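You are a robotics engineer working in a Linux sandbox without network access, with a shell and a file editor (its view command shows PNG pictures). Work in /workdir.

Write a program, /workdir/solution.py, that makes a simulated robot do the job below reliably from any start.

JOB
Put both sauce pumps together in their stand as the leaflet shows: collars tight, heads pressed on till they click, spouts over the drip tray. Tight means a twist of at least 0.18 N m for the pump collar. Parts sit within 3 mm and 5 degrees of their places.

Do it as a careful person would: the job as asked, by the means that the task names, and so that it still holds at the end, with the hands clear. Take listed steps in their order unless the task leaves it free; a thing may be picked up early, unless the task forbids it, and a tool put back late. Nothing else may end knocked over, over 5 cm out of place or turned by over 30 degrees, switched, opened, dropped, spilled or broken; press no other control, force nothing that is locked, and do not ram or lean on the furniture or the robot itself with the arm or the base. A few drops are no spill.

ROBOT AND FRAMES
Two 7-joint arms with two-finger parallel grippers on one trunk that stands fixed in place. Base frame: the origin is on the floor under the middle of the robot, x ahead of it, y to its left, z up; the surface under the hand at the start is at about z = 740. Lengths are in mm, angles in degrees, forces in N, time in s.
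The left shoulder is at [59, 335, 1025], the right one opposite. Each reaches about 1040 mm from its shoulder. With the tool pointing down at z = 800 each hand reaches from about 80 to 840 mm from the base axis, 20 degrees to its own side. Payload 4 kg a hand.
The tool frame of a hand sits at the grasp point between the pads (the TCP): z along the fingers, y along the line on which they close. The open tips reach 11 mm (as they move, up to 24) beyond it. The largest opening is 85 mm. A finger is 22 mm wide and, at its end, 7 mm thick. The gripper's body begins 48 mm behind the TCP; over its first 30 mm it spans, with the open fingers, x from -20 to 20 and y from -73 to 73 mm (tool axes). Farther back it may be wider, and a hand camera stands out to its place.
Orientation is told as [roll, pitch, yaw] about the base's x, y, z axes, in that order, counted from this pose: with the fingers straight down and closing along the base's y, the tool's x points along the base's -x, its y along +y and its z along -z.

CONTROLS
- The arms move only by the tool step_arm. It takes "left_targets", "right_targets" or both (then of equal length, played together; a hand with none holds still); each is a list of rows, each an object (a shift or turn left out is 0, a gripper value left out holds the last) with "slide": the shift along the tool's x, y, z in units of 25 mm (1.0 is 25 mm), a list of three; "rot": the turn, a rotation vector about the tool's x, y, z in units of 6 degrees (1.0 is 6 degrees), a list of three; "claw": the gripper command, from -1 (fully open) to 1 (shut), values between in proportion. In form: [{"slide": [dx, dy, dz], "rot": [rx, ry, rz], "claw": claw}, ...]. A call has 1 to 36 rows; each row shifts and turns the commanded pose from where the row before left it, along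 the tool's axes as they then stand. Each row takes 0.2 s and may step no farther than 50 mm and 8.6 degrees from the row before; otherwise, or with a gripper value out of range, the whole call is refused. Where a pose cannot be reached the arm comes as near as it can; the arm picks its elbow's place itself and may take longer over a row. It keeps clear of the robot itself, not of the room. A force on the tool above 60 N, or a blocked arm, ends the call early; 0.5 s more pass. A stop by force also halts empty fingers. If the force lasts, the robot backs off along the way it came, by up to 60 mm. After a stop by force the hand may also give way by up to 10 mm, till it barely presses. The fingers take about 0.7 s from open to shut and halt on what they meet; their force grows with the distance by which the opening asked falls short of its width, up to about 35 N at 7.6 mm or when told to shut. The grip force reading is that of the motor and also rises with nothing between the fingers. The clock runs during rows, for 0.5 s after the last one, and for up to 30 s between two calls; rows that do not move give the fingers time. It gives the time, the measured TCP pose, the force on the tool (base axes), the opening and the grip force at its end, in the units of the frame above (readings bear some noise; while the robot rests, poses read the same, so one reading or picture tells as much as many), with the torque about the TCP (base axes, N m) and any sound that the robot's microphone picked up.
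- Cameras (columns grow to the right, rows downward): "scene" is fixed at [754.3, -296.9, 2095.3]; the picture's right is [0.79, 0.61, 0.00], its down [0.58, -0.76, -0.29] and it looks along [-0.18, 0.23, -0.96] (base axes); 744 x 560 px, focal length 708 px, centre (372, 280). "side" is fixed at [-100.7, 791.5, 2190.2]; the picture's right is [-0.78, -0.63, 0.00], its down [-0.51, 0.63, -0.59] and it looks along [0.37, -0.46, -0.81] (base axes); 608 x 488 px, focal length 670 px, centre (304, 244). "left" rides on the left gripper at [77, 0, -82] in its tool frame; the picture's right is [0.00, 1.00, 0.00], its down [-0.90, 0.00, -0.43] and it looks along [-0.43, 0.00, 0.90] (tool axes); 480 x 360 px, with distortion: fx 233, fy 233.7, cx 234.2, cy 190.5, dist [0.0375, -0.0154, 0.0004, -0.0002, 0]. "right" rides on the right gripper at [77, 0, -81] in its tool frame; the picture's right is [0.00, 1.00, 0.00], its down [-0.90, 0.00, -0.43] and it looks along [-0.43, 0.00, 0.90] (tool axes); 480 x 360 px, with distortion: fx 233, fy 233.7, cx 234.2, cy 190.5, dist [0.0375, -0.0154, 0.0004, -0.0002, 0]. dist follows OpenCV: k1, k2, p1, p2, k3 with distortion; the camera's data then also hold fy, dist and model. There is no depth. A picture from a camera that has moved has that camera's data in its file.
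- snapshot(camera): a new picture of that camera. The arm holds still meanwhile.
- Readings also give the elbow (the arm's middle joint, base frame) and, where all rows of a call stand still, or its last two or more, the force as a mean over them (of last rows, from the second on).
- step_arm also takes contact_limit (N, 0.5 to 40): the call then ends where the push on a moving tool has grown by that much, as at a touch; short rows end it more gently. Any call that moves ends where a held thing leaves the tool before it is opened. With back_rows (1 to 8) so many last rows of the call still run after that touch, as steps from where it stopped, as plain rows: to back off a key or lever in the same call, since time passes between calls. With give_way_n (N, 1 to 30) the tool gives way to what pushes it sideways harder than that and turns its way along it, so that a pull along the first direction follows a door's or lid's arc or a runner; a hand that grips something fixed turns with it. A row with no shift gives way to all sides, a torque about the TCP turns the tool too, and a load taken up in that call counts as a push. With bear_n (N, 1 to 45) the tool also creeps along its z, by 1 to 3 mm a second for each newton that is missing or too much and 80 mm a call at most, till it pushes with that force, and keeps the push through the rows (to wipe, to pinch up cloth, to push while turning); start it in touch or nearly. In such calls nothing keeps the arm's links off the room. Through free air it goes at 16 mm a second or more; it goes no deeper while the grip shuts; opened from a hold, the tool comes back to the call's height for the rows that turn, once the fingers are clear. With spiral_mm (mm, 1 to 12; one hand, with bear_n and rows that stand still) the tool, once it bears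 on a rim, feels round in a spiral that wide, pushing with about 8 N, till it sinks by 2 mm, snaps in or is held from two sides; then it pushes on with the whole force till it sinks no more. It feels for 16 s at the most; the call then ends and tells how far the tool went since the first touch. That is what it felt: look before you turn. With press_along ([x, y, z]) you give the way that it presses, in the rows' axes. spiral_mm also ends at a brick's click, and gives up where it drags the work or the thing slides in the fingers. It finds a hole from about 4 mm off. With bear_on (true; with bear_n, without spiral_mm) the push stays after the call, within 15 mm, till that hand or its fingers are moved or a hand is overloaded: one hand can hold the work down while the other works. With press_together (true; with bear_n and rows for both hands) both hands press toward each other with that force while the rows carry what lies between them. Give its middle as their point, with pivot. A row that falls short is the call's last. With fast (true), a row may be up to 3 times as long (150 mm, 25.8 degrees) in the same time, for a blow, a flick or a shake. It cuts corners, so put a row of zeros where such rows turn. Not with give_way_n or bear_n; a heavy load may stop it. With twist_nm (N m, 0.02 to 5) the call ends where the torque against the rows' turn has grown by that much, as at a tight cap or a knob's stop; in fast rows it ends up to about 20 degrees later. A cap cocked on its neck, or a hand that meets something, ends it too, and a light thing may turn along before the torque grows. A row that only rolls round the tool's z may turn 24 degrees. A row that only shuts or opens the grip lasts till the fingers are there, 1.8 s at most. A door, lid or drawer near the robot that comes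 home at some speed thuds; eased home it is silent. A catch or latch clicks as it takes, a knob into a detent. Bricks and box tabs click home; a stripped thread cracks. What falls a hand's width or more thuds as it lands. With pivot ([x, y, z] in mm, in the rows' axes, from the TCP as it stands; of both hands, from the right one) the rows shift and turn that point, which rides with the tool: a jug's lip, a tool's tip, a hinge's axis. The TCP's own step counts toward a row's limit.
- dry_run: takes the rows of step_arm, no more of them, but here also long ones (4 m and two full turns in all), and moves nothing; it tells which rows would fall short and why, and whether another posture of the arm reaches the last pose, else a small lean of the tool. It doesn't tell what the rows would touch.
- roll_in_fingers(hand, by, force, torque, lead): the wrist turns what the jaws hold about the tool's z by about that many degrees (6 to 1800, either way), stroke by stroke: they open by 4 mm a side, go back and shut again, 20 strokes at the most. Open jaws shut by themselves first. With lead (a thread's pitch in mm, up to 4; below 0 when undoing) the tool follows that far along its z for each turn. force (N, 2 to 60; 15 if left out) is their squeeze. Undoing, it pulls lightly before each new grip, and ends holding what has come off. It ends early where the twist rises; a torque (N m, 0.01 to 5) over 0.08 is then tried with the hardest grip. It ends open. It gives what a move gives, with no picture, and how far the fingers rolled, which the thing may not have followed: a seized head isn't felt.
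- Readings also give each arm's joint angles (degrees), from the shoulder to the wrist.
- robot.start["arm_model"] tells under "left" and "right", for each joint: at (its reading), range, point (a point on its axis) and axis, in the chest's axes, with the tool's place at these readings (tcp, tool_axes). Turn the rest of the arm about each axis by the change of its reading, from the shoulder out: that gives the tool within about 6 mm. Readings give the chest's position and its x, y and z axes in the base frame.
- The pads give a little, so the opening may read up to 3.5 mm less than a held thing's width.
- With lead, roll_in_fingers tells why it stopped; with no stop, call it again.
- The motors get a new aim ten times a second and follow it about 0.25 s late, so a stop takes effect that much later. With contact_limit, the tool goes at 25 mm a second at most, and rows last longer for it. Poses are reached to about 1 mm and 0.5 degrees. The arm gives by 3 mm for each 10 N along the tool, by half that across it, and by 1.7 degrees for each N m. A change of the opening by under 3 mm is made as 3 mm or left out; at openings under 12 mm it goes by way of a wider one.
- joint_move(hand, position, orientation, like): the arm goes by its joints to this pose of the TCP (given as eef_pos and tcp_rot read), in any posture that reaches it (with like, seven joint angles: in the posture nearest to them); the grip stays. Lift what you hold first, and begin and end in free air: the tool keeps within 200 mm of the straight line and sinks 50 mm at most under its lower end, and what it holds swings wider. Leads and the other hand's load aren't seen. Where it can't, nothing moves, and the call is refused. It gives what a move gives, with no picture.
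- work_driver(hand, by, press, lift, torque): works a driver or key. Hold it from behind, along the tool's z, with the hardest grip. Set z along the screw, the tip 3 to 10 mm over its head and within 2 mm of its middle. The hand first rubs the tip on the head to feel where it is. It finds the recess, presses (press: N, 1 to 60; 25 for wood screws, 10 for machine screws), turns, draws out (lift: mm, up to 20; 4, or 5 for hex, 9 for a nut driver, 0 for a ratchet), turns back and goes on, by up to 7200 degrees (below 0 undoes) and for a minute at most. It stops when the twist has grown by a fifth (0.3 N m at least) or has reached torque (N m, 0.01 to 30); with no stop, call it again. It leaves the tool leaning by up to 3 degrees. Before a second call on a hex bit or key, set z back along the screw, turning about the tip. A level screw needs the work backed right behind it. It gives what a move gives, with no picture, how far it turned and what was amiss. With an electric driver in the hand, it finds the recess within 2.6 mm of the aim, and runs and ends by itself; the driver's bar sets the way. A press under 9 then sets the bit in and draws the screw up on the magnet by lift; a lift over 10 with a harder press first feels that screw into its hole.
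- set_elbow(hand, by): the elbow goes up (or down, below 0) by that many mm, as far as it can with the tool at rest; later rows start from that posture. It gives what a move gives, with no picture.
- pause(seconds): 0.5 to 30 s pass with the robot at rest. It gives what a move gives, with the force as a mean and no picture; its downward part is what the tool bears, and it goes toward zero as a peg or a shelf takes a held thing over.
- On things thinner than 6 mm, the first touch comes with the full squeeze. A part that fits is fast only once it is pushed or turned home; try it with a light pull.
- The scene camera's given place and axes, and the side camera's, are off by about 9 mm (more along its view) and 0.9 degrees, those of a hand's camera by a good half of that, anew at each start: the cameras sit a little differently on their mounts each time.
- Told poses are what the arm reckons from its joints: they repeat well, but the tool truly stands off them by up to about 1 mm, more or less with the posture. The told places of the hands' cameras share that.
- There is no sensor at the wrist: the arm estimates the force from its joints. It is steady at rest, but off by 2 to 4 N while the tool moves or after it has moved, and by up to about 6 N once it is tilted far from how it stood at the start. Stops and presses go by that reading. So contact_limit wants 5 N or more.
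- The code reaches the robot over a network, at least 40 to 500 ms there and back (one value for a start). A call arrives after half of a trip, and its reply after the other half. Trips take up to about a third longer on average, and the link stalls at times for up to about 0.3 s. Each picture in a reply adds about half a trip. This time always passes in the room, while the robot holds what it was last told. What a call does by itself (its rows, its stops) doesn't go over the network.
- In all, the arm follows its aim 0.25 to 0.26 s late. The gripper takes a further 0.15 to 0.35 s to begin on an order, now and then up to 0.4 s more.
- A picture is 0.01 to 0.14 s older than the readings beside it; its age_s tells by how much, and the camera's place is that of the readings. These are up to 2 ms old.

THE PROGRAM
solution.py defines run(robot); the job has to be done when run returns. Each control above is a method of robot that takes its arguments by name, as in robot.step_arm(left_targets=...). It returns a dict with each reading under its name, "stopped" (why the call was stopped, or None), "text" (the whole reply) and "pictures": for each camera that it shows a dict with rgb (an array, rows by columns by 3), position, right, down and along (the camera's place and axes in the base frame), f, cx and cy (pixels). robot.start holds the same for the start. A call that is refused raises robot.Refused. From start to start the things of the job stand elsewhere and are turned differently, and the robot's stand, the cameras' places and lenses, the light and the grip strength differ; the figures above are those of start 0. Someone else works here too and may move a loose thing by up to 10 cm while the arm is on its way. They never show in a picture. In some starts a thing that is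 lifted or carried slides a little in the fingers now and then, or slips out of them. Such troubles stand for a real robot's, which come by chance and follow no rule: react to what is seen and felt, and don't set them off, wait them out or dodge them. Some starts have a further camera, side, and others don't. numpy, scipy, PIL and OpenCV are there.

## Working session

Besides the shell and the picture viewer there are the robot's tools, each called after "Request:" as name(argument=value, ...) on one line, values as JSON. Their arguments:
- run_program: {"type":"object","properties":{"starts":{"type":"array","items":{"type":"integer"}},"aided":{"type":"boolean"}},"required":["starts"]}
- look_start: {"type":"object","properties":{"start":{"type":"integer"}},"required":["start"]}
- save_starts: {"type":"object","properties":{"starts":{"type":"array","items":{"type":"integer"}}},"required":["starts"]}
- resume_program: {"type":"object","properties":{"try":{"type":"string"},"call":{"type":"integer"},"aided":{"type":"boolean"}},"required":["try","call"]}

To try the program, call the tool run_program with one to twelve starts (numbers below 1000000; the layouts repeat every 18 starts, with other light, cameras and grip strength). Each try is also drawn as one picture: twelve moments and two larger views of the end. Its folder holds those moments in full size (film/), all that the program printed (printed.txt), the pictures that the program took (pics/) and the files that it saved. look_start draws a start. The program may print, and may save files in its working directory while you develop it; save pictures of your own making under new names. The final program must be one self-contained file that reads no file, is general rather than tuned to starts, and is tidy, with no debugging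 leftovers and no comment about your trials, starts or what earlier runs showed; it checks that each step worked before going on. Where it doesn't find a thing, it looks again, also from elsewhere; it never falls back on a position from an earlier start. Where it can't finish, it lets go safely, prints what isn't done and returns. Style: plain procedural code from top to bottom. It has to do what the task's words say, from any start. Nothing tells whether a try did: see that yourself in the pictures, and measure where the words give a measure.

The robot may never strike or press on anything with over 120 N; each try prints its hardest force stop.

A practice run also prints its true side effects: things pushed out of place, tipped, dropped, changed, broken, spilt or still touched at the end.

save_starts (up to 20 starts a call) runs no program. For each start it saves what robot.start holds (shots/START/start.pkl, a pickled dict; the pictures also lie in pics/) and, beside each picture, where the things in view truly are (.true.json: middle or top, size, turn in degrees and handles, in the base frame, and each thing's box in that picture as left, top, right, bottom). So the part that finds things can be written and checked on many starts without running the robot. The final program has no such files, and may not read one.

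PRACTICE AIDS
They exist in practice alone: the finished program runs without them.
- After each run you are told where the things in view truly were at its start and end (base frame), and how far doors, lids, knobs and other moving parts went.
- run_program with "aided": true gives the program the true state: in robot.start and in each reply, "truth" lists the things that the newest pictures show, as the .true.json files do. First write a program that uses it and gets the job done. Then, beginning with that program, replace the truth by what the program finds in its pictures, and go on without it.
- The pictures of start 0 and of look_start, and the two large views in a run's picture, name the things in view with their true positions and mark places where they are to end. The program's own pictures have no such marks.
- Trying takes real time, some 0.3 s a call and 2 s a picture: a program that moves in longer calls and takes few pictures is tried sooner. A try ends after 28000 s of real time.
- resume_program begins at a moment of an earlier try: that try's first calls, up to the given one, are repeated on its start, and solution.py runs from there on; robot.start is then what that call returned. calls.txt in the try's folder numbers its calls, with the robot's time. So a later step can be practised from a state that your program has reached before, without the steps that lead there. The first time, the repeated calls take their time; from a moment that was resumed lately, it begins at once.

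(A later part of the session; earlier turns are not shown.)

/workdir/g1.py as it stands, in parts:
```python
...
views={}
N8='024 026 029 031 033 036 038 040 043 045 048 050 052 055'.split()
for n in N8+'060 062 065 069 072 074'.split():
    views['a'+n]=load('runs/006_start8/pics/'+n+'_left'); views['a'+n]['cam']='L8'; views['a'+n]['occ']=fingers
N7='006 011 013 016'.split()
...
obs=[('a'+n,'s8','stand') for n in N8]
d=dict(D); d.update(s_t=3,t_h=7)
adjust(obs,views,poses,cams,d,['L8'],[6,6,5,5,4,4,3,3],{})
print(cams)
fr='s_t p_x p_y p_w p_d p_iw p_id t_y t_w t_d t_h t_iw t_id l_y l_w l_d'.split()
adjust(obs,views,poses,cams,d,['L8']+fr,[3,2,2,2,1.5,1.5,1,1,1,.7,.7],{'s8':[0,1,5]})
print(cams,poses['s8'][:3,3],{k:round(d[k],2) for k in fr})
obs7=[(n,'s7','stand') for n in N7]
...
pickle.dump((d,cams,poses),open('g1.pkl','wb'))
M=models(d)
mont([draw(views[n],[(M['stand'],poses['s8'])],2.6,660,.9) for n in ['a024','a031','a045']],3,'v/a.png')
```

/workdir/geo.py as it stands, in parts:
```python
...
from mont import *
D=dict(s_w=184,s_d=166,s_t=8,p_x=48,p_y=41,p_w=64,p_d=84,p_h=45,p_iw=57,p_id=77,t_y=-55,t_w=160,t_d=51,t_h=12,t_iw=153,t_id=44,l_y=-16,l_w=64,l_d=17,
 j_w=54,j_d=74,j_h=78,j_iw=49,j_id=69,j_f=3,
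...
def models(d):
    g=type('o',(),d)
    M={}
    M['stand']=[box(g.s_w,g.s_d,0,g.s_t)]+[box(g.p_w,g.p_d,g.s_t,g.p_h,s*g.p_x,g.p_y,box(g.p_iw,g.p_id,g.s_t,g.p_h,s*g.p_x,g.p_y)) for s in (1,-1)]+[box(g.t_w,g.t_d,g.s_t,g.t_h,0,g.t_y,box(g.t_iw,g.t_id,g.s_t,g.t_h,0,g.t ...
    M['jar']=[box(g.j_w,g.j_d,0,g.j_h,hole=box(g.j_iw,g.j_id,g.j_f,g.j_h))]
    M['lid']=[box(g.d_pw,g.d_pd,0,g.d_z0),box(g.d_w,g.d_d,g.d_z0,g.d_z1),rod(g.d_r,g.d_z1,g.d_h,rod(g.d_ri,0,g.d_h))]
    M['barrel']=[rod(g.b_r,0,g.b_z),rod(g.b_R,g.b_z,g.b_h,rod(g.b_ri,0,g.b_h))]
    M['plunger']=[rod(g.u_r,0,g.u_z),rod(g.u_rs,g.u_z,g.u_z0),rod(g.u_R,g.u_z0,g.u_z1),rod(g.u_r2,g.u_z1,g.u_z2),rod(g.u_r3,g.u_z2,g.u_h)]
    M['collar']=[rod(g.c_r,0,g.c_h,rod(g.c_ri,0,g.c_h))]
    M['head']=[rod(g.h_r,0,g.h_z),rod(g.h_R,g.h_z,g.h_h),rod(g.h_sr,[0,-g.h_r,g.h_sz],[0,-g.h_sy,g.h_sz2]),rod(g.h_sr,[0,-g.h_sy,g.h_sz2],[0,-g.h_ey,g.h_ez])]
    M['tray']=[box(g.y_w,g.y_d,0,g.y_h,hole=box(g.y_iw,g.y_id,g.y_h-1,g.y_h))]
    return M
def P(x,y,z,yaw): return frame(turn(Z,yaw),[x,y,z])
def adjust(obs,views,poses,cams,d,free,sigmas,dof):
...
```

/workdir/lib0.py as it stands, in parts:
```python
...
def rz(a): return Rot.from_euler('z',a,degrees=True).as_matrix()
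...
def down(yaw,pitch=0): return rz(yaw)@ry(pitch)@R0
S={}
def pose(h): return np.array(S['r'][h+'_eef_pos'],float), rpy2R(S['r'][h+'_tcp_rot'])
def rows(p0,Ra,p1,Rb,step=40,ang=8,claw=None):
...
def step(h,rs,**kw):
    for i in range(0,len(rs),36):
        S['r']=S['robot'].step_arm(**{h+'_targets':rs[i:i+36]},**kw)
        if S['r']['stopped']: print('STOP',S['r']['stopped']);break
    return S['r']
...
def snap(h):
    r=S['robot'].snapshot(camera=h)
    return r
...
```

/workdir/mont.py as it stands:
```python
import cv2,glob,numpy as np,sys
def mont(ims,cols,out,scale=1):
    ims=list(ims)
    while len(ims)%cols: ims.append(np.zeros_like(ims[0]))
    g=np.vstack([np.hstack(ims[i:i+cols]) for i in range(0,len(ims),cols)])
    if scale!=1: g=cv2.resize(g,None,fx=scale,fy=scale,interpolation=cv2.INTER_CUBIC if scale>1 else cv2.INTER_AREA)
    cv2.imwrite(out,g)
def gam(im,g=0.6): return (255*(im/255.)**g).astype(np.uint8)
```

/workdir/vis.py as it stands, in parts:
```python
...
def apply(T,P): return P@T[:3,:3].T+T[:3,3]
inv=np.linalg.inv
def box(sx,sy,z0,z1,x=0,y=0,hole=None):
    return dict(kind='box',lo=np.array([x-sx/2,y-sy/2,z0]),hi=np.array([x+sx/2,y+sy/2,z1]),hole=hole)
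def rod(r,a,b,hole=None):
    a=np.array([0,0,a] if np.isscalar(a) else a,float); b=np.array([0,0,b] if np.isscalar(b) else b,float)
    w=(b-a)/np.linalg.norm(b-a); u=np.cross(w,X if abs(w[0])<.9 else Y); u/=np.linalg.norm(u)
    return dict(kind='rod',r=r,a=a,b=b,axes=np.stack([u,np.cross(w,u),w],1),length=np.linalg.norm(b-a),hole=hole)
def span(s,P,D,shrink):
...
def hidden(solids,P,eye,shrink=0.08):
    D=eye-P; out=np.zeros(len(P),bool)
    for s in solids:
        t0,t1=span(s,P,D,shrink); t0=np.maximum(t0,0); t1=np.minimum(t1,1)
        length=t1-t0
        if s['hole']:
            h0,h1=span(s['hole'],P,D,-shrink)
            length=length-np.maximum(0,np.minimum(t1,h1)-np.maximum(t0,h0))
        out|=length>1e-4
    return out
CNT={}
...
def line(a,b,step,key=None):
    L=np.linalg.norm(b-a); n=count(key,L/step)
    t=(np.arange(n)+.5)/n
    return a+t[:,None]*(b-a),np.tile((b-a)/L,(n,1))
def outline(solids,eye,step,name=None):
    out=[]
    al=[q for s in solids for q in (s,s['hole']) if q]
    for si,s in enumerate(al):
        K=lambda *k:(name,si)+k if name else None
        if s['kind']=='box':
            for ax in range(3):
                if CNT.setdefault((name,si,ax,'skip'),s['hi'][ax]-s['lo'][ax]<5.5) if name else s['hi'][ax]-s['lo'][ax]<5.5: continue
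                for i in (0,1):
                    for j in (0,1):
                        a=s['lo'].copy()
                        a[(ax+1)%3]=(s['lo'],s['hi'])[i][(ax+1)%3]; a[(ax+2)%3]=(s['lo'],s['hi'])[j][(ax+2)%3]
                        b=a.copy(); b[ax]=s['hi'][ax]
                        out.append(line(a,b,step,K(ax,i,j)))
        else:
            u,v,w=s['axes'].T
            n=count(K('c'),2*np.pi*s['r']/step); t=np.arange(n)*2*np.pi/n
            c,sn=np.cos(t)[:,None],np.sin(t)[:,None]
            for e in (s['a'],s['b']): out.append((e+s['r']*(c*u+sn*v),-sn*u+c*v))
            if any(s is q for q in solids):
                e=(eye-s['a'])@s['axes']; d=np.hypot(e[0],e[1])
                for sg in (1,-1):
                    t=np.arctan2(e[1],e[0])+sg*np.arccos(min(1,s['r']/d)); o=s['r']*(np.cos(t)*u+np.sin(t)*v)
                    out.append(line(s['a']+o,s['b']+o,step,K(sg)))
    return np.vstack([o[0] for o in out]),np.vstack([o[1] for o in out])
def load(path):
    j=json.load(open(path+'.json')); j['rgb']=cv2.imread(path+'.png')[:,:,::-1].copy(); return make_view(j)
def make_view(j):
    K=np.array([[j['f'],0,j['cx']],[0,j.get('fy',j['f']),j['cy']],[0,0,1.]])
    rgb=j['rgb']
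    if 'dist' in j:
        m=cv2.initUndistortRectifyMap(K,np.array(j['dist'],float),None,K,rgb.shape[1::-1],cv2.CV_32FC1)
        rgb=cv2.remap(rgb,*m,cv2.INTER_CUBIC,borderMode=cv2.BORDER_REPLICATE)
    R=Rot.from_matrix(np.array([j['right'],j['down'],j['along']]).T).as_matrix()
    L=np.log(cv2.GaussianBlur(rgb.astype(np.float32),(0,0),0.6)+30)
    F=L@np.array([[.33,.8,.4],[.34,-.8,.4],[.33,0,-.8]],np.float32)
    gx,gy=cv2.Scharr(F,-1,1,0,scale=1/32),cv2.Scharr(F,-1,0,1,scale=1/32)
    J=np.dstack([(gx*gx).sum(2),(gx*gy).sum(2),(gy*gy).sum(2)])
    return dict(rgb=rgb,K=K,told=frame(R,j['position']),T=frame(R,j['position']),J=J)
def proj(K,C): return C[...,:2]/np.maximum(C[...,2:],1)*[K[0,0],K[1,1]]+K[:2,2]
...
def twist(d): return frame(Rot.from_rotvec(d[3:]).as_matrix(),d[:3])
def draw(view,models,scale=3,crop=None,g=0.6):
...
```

View /workdir/v/a.png

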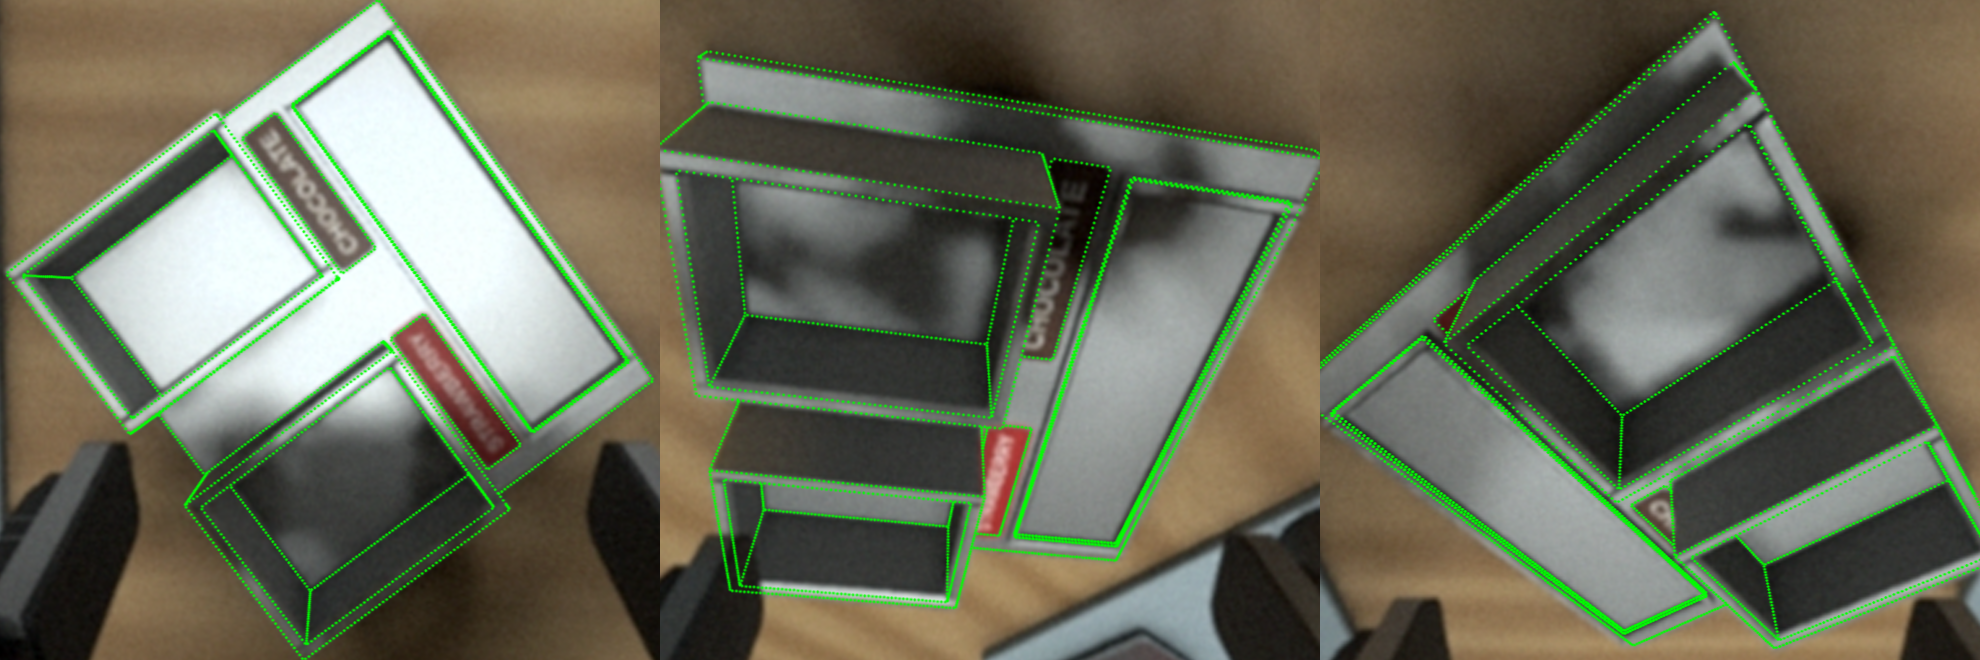

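```bash
cd /workdir && python3 - <<'EOF'
import re
s=open('vis.py').read()
s=s.replace("""    L=np.log(cv2.GaussianBlur(rgb.astype(np.float32),(0,0),0.6)+30)
""","""    L=cv2.GaussianBlur(rgb.astype(np.float32),(0,0),0.6)
""").replace("""    return dict(rgb=rgb,K=K""","""    J/=((cv2.GaussianBlur(L.mean(2),(0,0),8)+30)**2)[...,None]
    return dict(rgb=rgb,K=K""")
open('vis.py','w').write(s)
EOF
python3 g1.py; cat > g2.py <<'EOF'
from geo import *
import pickle
d,cams,poses=pickle.load(open('g1.pkl','rb'))
vs=[]
for n in '024 026 029 031 033 036 038 040 043 045 048 050 052 055'.split():
    v=load('runs/006_start8/pics/'+n+'_left'); v['T']=v['told']@twist(cams['L8']); vs.append(v)
def ortho(v,T,z,xs,ys):
    G=np.dstack(list(np.meshgrid(xs,ys))+[np.full((len(ys),len(xs)),z)])
    uv=proj(v['K'],apply(inv(v['T'])@T,G)).astype(np.float32)
    return cv2.remap(v['rgb'][:,:,::-1].astype(np.float32),uv,None,cv2.INTER_CUBIC)
xs=np.arange(0,100,.2); ys=np.arange(92,-92,-.2)
ims=[]
for z,sel in ((45,vs[0::2]),(8,vs[0::2]),(11,vs[0::2]),(3,vs[0::2])):
    im=np.median([ortho(v,poses['s8'],z,xs,ys) for v in sel],0).clip(0,255).astype(np.uint8)
    for x in range(0,100,10): cv2.line(im,(x*5,0),(x*5,12),(0,255,0)); cv2.putText(im,str(x),(x*5,26),0,.45,(0,255,0))
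    for y in range(-90,91,10): cv2.line(im,(0,(92-y)*5),(12,(92-y)*5),(0,255,0)); cv2.putText(im,str(y),(14,(92-y)*5+4),0,.45,(0,160,0))
    ims.append(im)
mont(ims[:3],3,'v/a.png')
EOF
python3 g2.py
```

```text
rms 1.374 w 0.85
{'L7': array([0., 0., 0., 0., 0., 0.]), 'L8': array([-5.34653671e+00, -2.42238401e+00,  4.19724139e+00, -8.60563137e-03,
        2.69476679e-03, -4.85290325e-03])}
rms 0.485 w 0.68
{'L7': array([0., 0., 0., 0., 0., 0.]), 'L8': array([-5.96037306e+00, -3.08183072e+00,  2.59992819e+00, -1.38864795e-02,
        5.40910665e-03, -4.85074790e-04])} [472.19440748 -54.30325488 740.        ] {'s_t': np.float64(7.22), 'p_x': np.float64(48.71), 'p_y': np.float64(37.76), 'p_w': np.float64(66.95), 'p_d': np.float64(87.27), 'p_iw': np.float64(59.96), 'p_id': np.float64(80.17), 't_y': np.float64(-55.58), 't_w': np.float64(160.02), 't_d': np.float64(47.33), 't_h': np.float64(9.56), 't_iw': np.float64(159.27), 't_id': np.float64(47.21), 'l_y': np.float64(-17.06), 'l_w': np.float64(66.1), 'l_d': np.float64(17.27)}
rms 0.59 w 0.74
{'L7': array([ 4.53258685e+00,  1.42329987e+00, -7.23814338e+00, -1.10859341e-02,
       -5.20159452e-03,  1.47989371e-02]), 'L8': array([-5.96037306e+00, -3.08183072e+00,  2.59992819e+00, -1.38864795e-02,
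        5.40910665e-03, -4.85074790e-04])}
```

View /workdir/v/a.png

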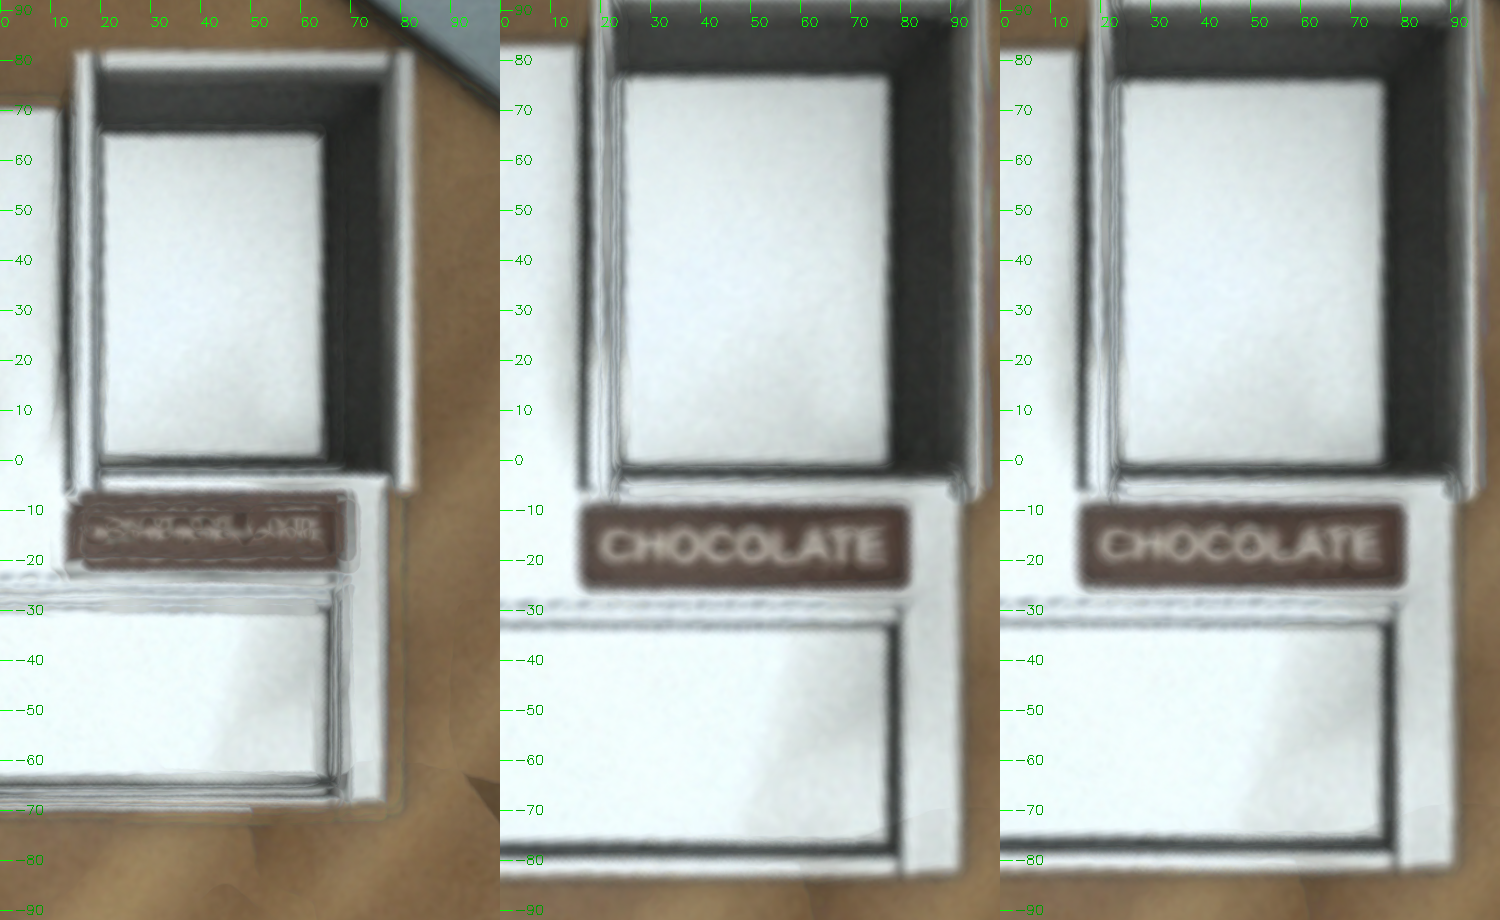

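```bash
cd /workdir && python3 - <<'EOF'
s=open('vis.py').read()
s=s.replace("def box(sx,sy,z0,z1,x=0,y=0,hole=None):","def box(sx,sy,z0,z1,x=0,y=0,hole=None,show='tbs'):").replace("z1]),hole=hole)","z1]),hole=hole,show=show)")
s=s.replace("def rod(r,a,b,hole=None):","def rod(r,a,b,hole=None,show='tbs'):").replace("length=np.linalg.norm(b-a),hole=hole)","length=np.linalg.norm(b-a),hole=hole,show=show)")
i=s.index("                if CNT.setdefault((name"); j=s.index("\n",i)
s=s[:i]+s[j+1:]
s=s.replace("                        b=a.copy(); b[ax]","                        if ('s' if ax==2 else 't' if a[2]==s['hi'][2] else 'b') not in s['show']: continue\n                        b=a.copy(); b[ax]")
s=s.replace("for e in (s['a'],s['b']): out.append(","for e in [e for e,k in ((s['a'],'b'),(s['b'],'t')) if k in s['show']]: out.append(").replace("if any(s is q for q in solids):","if 's' in s['show'] and any(s is q for q in solids):")
s=s.replace("        t0,t1=span(s,P,D,shrink);","        if s['kind']=='box' and s['hi'][2]-s['lo'][2]<.1: continue\n        t0,t1=span(s,P,D,shrink);")
open('vis.py','w').write(s)
s=open('geo.py').read()
i=s.index("    M['stand']"); j=s.index("\n",i)
s=s[:i]+"""    rect=lambda sx,sy,z,x=0,y=0: box(sx,sy,z-.01,z,x,y,show='t')
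    M['stand']=[box(g.s_w,g.s_d,0,g.s_t,show='t'),box(g.t_w,g.t_d,g.s_t,g.t_h,0,g.t_y,box(g.t_iw,g.t_id,g.s_t,g.t_h,0,g.t_y,show='b'),show=''),rect(g.t_tw,g.t_td,g.t_h,0,g.t_y)]
    for s in (1,-1): M['stand']+=[box(g.p_w,g.p_d,g.s_t,g.p_h,s*g.p_x,g.p_y,box(g.p_iw,g.p_id,g.s_t,g.p_h,s*g.p_x,g.p_y,show='b')),rect(g.p_tw,g.p_td,g.p_h,s*g.p_x,g.p_y),rect(g.l_w,g.l_d,g.s_t+.1,s*g.p_x,g.l_y)]"""+s[j:]
s=s.replace("D=dict(s_w=184,s_d=166,s_t=8,p_x=48,p_y=41,p_w=64,p_d=84,p_h=45,p_iw=57,p_id=77,t_y=-55,t_w=160,t_d=51,t_h=12,t_iw=153,t_id=44,l_y=-16,l_w=64,l_d=17,","D=dict(s_w=184,s_d=166,s_t=8,p_x=49,p_y=38,p_w=67,p_d=87,p_h=45,p_iw=56,p_id=76,p_tw=60,p_td=80,t_y=-55,t_w=161,t_d=52,t_h=13,t_iw=152,t_id=43,t_tw=156,t_td=47,l_y=-17,l_w=66,l_d=17,")
s=s.replace("box(g.d_w,g.d_d,g.d_z0,g.d_z1)","box(g.d_w,g.d_d,g.d_z0,g.d_z1,show='tb')").replace("box(g.y_iw,g.y_id,g.y_h-1,g.y_h)","box(g.y_iw,g.y_id,g.y_h-1,g.y_h,show='t')")
s=s.replace("rod(g.u_rs,g.u_z,g.u_z0)","rod(g.u_rs,g.u_z,g.u_z0,show='s')").replace("[0,-g.h_sy,g.h_sz2]),","[0,-g.h_sy,g.h_sz2],show='s'),").replace("[0,-g.h_ey,g.h_ez])","[0,-g.h_ey,g.h_ez],show='s')")
open('geo.py','w').write(s)
s=open('g1.py').read()
s=s.replace("d.update(s_t=3,t_h=7)","").replace("fr='s_t p_x p_y p_w p_d p_iw p_id t_y t_w t_d t_h t_iw t_id l_y l_w l_d'","fr='s_w s_d s_t p_x p_y p_w p_d p_iw p_id p_tw p_td t_y t_tw t_td t_h t_iw t_id l_y l_w l_d'").replace("round(d[k],2)","round(float(d[k]),2)").replace("[3,2,2,2,1.5,1.5,1,1,1,.7,.7]","[1.5,1.5,1,1,1,.7,.7,.7,.7]").replace("[6,6,5,5,4,4,3,3],{}","[6,6,5,5,4,4,3,3,2,2],{'s8':[0,1,5]}")
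s=s[:s.index("M=models")]
open('g1.py','w').write(s)
EOF
python3 g1.py; cat > g3.py <<'EOF'
from geo import *
import pickle
d,cams,poses=pickle.load(open('g1.pkl','rb'))
views={}
def add(run,n,h,cam):
    k=f'{run}_{n}'; views[k]=load(f'runs/{run}/pics/{n}_{h}'); views[k]['cam']=cam; views[k]['occ']=fingers; return k
A=lambda n:add('004_start7',n,'left','L7'); B=lambda n:add('006_start8',n,'left','L8')
poses={'lid7':P(569,146,750,70),'lid8':P(555,145,750,-90),'col8':P(417,113,750,141),'pl7':P(288,284,750,0),'h7':P(356,307,750,-1),'b7':P(470,276,750,0),'j7':P(574,311,750,-96),'j8':P(555,250,750,-90),'pl8':P(481,240,750,0),'h8':P(425.5,244.5,750,-61)}
obs=[(A(n),'lid7','lid') for n in ('021','023')]+[(B(n),'lid8','lid') for n in ('060','062','065')]+[(B(n),'col8','collar') for n in ('069','072','074')]
obs+=[(A(n),'pl7','plunger') for n in ('035','038','043')]+[(A(n),'h7','head') for n in ('035','038','043')]+[(A(n),'b7','barrel') for n in ('048','050')]+[(A(n),'j7','jar') for n in ('055',)]+[(B(n),'j8','jar') for n in ('062','065')]+[(B(n),'pl8','plunger') for n in ('062','072')]+[(B(n),'h8','head') for n in ('072','074')]
dof={k:([0,1,5] if k[0] in 'ljh' else [0,1]) for k in poses}
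adjust(obs,views,poses,cams,d,[],[3,3,2,2],dof)
fr='j_w j_d j_h j_iw j_id d_z0 d_z1 d_w d_d d_r d_ri d_h b_r b_R b_z b_h b_ri u_r u_z u_rs u_R u_z0 u_z1 u_r2 u_z2 u_r3 u_h c_r c_h c_ri h_r h_z h_R h_h h_sr h_sz h_sy h_sz2 h_ey h_ez'.split()
adjust(obs,views,poses,cams,d,fr,[2.5,2.5,2,2,1.5,1.5,1,1,1,.7,.7],dof)
print({k:v[:2,3].round(1).tolist() for k,v in poses.items()},{k:round(float(d[k]),1) for k in fr})
M=models(d)
sel=[0,3,5,9,13,14,15,16]
mont([draw(views[obs[i][0]],[(M[obs[i][2]],poses[obs[i][1]])],3,480,.6) for i in sel],4,'v/a.png')
pickle.dump((d,cams,poses),open('g3.pkl','wb'))
EOF
python3 g3.py
```

```text
rms 0.725 w 0.84
{'L7': array([0., 0., 0., 0., 0., 0.]), 'L8': array([-5.56462796e+00, -2.84823799e+00,  2.40933917e+00, -1.37525742e-02,
        3.88250587e-03, -1.70125488e-03])}
rms 0.374 w 0.74
{'L7': array([0., 0., 0., 0., 0., 0.]), 'L8': array([-5.57655780e+00, -2.23438326e+00,  9.13451611e+00, -1.19659073e-02,
        4.81153007e-03,  4.56881412e-04])} [472.18205958 -54.38296752 740.        ] {'s_w': 177.41, 's_d': 160.29, 's_t': 9.39, 'p_x': 47.07, 'p_y': 36.42, 'p_w': 64.77, 'p_d': 84.41, 'p_iw': 55.34, 'p_id': 74.74, 'p_tw': 58.62, 'p_td': 78.04, 't_y': -52.86, 't_tw': 152.98, 't_td': 45.66, 't_h': 12.24, 't_iw': 148.93, 't_id': 41.91, 'l_y': -16.6, 'l_w': 63.9, 'l_d': 16.61}
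rms 0.516 w 0.77
{'L7': array([ 4.47404505,  1.36293625, -0.34590565, -0.01353385, -0.00542732,
        0.01366971]), 'L8': array([-5.57655780e+00, -2.23438326e+00,  9.13451611e+00, -1.19659073e-02,
        4.81153007e-03,  4.56881412e-04])}Traceback (most recent call last):
  File "/workdir/g3.py", line 12, in <module>
    adjust(obs,views,poses,cams,d,[],[3,3,2,2],dof)
    ~~~~~~^^^^^^^^^^^^^^^^^^^^^^^^^^^^^^^^^^^^^^^^^
  File "/workdir/geo.py", line 39, in adjust
    pos,w=search(v,uv[idx],n[idx],int(3*sg+2))
          ~~~~~~^^^^^^^^^^^^^^^^^^^^^^^^^^^^^^
  File "/workdir/vis.py", line 87, in search
    J=cv2.remap(view['J'],q,None,cv2.INTER_CUBIC)
cv2.error: OpenCV(4.12.0) /io/opencv/modules/imgproc/src/imgwarp.cpp:1703: error: (-215:Assertion failed) !_map1.empty() in function 'remap'
```

View /workdir/v/a.png

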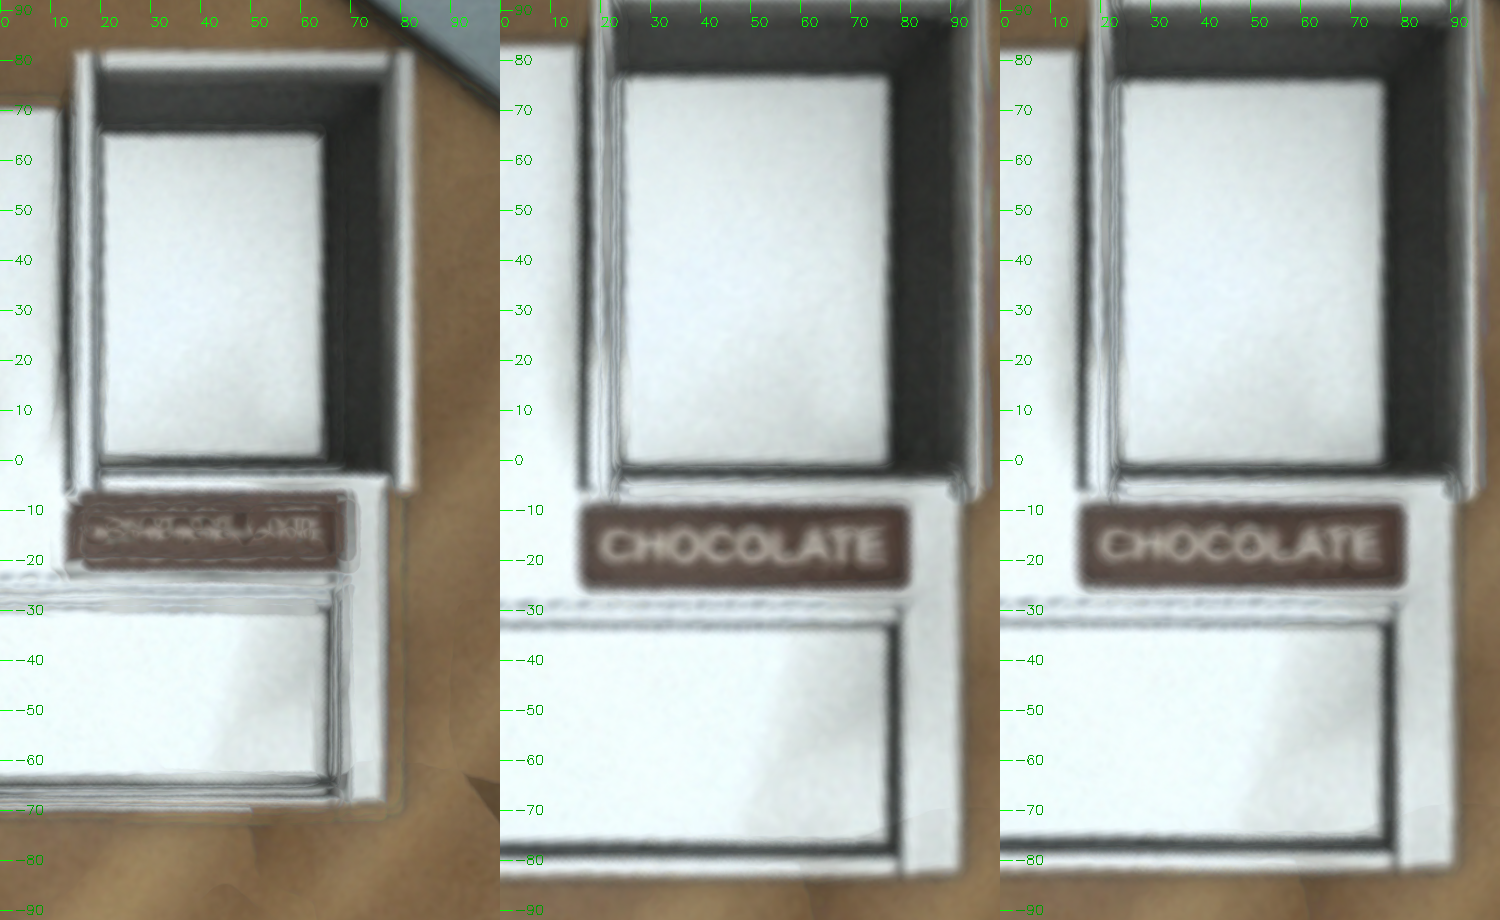

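```bash
cd /workdir && rm -f v/a.png && sed -i "s/            pos,w=search(v,uv\[idx\]/            if len(idx)<5: continue\n            pos,w=search(v,uv[idx]/" geo.py && sed -i "s/fr='s_w s_d s_t/fr='s_t/" g1.py && python3 g1.py >/dev/null && python3 - <<'EOF'
s=open('g3.py').read()
s=s.replace("poses={'lid7'","sp=poses\nposes={'lid7'")
s=s.replace("fr='j_w","""poses.update(sp); dof.update(s7=[0,1,5],s8=[0,1,5])
obs+=[(B(n),'s8','stand') for n in '003 024 026 029 031 033 036 038 040 043 045 048 050 052 055 060 062 065 069 072 074'.split()]+[(A(n),'s7','stand') for n in '000 006 011 013 016 021 023 028 030'.split()]
obs+=[(B('003'),k,m) for k,m in (('lid8','lid'),('col8','collar'),('j8','jar'),('h8','head'))]+[(A('000'),k,m) for k,m in (('lid7','lid'),('j7','jar'),('h7','head'),('b7','barrel'))]
fs='L7 L8 s_w s_d s_t p_x p_y p_w p_d p_iw p_id p_tw p_td t_y t_tw t_td t_h t_iw t_id l_y l_w l_d'.split()
fr='j_w""")
s=s.replace("adjust(obs,views,poses,cams,d,fr,[2.5,2.5,2,2,1.5,1.5,1,1,1,.7,.7],dof)","adjust(obs[:24],views,poses,cams,d,fr,[2.5,2.5,2,2,1.5],dof)\nadjust(obs,views,poses,cams,d,fr+fs,[1.5,1,1,1,.7,.7,.7],dof)\nfr+=fs[2:]; print({k:v.round(4).tolist() for k,v in cams.items()})")
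open('g3.py','w').write(s)
EOF
time python3 g3.py
```

```text
rms 0.949 w 0.78
rms 0.61 w 0.79
rms 0.414 w 0.72
{'L7': [3.4598, 2.424, -5.2198, -0.0058, -0.0044, 0.0126], 'L8': [-6.116, -2.5635, 3.3948, -0.0123, 0.0063, 0.0008]}
{'lid7': [569.2, 145.6], 'lid8': [555.5, 144.2], 'col8': [417.5, 112.2], 'pl7': [287.5, 283.1], 'h7': [356.3, 306.1], 'b7': [469.5, 275.5], 'j7': [573.2, 310.5], 'j8': [555.6, 251.1], 'pl8': [483.1, 239.2], 'h8': [425.9, 243.8], 's7': [461.0, -23.9], 's8': [472.2, -54.4]} {'j_w': 54.4, 'j_d': 74.7, 'j_h': 77.8, 'j_iw': 49.1, 'j_id': 70.6, 'd_z0': 7.7, 'd_z1': 8.3, 'd_w': 58.7, 'd_d': 79.2, 'd_r': 15.5, 'd_ri': 12.1, 'd_h': 24.0, 'b_r': 10.8, 'b_R': 15.2, 'b_z': 84.7, 'b_h': 93.9, 'b_ri': 8.7, 'u_r': 6.3, 'u_z': 14.2, 'u_rs': 5.8, 'u_R': 13.6, 'u_z0': 62.8, 'u_z1': 66.5, 'u_r2': 5.7, 'u_z2': 91.2, 'u_r3': 4.1, 'u_h': 102.3, 'c_r': 21.2, 'c_h': 26.5, 'c_ri': 7.0, 'h_r': 11.8, 'h_z': 25.7, 'h_R': 17.2, 'h_h': 26.0, 'h_sr': 3.8, 'h_sz': 17.0, 'h_sy': 83.6, 'h_sz2': 14.3, 'h_ey': 85.5, 'h_ez': 4.2, 's_w': 182.4, 's_d': 164.9, 's_t': 8.5, 'p_x': 48.4, 'p_y': 37.5, 'p_w': 66.7, 'p_d': 86.9, 'p_iw': 57.0, 'p_id': 76.9, 'p_tw': 60.3, 'p_td': 80.3, 't_y': -54.3, 't_tw': 157.0, 't_td': 46.9, 't_h': 12.2, 't_iw': 153.1, 't_id': 43.2, 'l_y': -17.1, 'l_w': 65.8, 'l_d': 17.1}
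real	0m44.583s
user	0m46.488s
sys	0m0.263s
```

View /workdir/v/a.png

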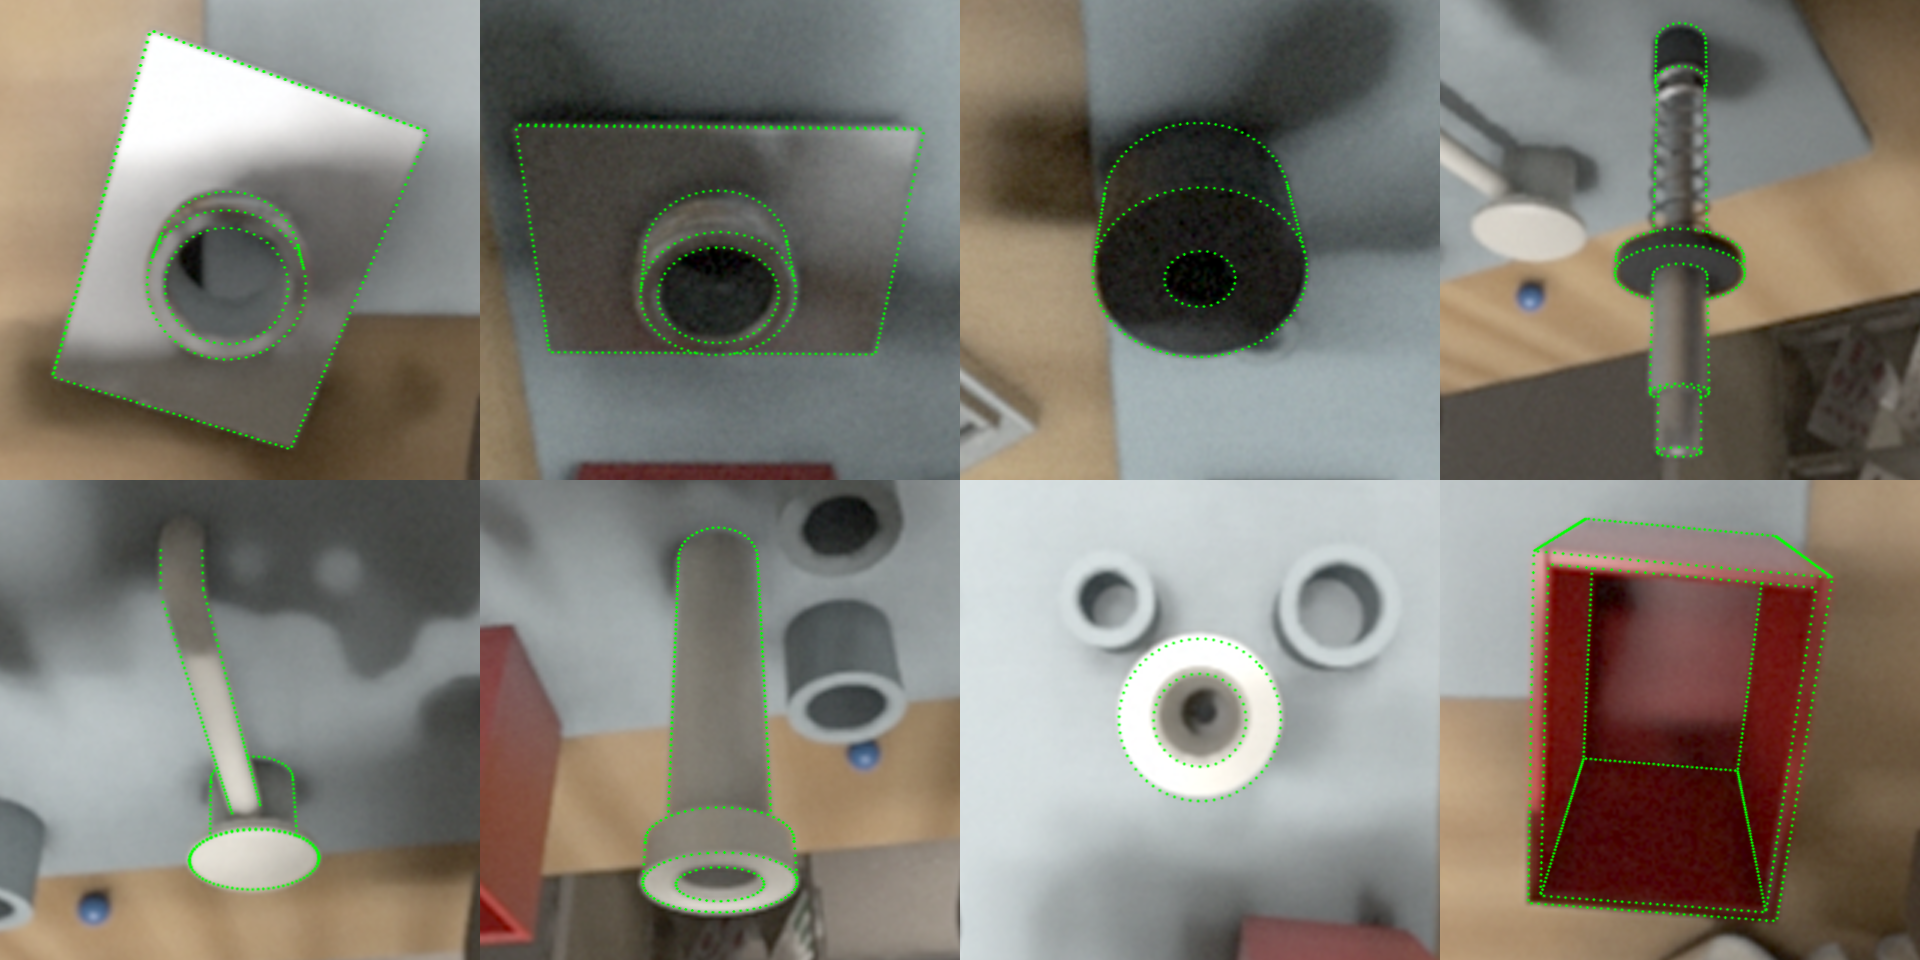

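```bash
cd /workdir
cat > lib1.py <<'EOF'
CMD={}
def cmd(h):
    if h not in CMD: CMD[h]=pose(h)
    return CMD[h]
def go(h,p,R=None,step_=40,ang=8,extra=0,say=None,**kw):
    p0,Ra=cmd(h)
    if R is None: R=Ra
    p=np.array(p,float)
    rs=rows(p0,Ra,p,R,step_,ang)+[{}]*extra
    r=step(h,rs,**kw)
    CMD[h]=pose(h) if (r['stopped'] or 'bear_n' in kw) else (p,R)
    if say: info(h,say,p,R)
    return r
def info(h,say,p=None,R=None):
    r=S['r']; q,Q=pose(h)
    e='' if p is None else f"err {(q-p).round(1)} {np.degrees(Rot.from_matrix(Q@R.T).as_rotvec()).round(1)}"
    ex=[l for l in r['text'].split('\n') if not l.startswith(('time','left_','right_','chest','left joints','right joints'))]
    print(say,r['time'],q,r[h+'_tcp_rot'][2],e,'F',r[h+'_contact_force'],'Tz',r[h+'_torque'][2],'w',r[h+'_width'],ex or '')
def claw(w): return 1-2*w/85.
def grip(h,w): return step(h,[{'claw':claw(w)}])
def tip(w): return -33+np.sqrt(57.5**2-(w/2-5.5)**2)
def truth(h,name,near):
    r=snap(h); c=[t for t in r['truth'] if name in t['name']]
    if c:
        t=min(c,key=lambda t:np.linalg.norm(np.array(t['centre'])-near)); print('   truth',t['name'],t['centre'],t['yaw'],t['tilt'],t['foot_top_z'])
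EOF
cat > body.py <<'EOF'
def run(robot):
    S['robot']=robot; S['r']=robot.start
    T={}
    for o in robot.start['truth']:
        if o['centre'][1]>60 or 'stand' in o['name']: T[o['name'].split()[-1]]=o
    h='left'
    go('right',[400,-400,1050],down(0))
    st=T['stand']; sy=st['yaw']; ax=np.array(st['centre'])+rz(sy)@[-48.5,37.7,0]+[0,-0.7,0]; ax[2]=0
    gy=(sy+90)%180
    print('axis',ax,gy)
    def pick(name,w,wo,zt,yaw,c=None):
        c=np.array(T[name]['centre']) if c is None else c
        z=zt+tip(w)
        grip(h,wo)
        go(h,[c[0],c[1],1000],down(yaw))
        go(h,[c[0],c[1],z+40],say='pre'); snap(h)
        go(h,[c[0],c[1],z],step_=10,say='at')
        grip(h,0); info(h,'grip '+name)
        go(h,[c[0],c[1],z+20],step_=10)
        go(h,[c[0],c[1],1030])
        return z-T[name]['foot_top_z'][0]
    def put(name,off,zf,pre,wo,lim=6,over=3):
        go(h,ax+[0,0,1030],down(gy))
        go(h,ax+[0,0,pre+off+6],say='over'); truth(h,name,ax+[0,0,850])
        r=go(h,ax+[0,0,zf+off-over],step_=5,contact_limit=lim,say='in')
        print('   foot at',pose(h)[0][2]-off,'want',zf)
        if wo:
            grip(h,wo); go(h,cmd(h)[0]+[0,0,40],step_=20); truth(h,name,ax+[0,0,800]); go(h,ax+[0,0,1030])
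    off=pick('jar',54,80,803,(T['jar']['yaw']+90)%180); put('jar',off,748,785,66)
    off=pick('lid',32,50,760.5,(T['lid']['yaw']+90)%180); put('lid',off,820,826,45)
    off=pick('barrel',29,45,836,gy); put('barrel',off,759,844,42)
    off=pick('ball',14,35,T['ball']['centre'][2]-3,gy); put('ball',off,849,852,24,over=0)
    off=pick('plunger',11,35,822,gy); put('plunger',off,789.5,852,25)
    off=pick('collar',42,60,759,gy); put('collar',off,832,892,0)
    for i in range(3):
        S['r']=robot.roll_in_fingers(hand=h,by=900,force=15,torque=0.25,lead=3); info(h,'roll'); CMD.pop(h)
        truth(h,'collar',ax+[0,0,850])
        if 'twist' in S['r']['text']: break
    grip(h,60); go(h,cmd(h)[0]+[0,0,60],step_=20); snap(h); go(h,ax+[0,0,1030])
    o=T['head']; c=np.array(o['centre'])+rz(o['yaw'])@[0,36,0]
    gy=(sy+90)%360
    off=pick('head',34,50,762,(o['yaw']+90)%360,c); put('head',off,878,892,0,lim=8)
    go(h,cmd(h)[0],extra=5,bear_n=25,say='press')
    grip(h,50); go(h,cmd(h)[0]+[0,0,40],step_=20); truth(h,'head',ax+[0,0,880]); go(h,ax+[0,0,1030])
EOF
cat lib0.py lib1.py body.py > solution.py
```

```text
(no output)
```

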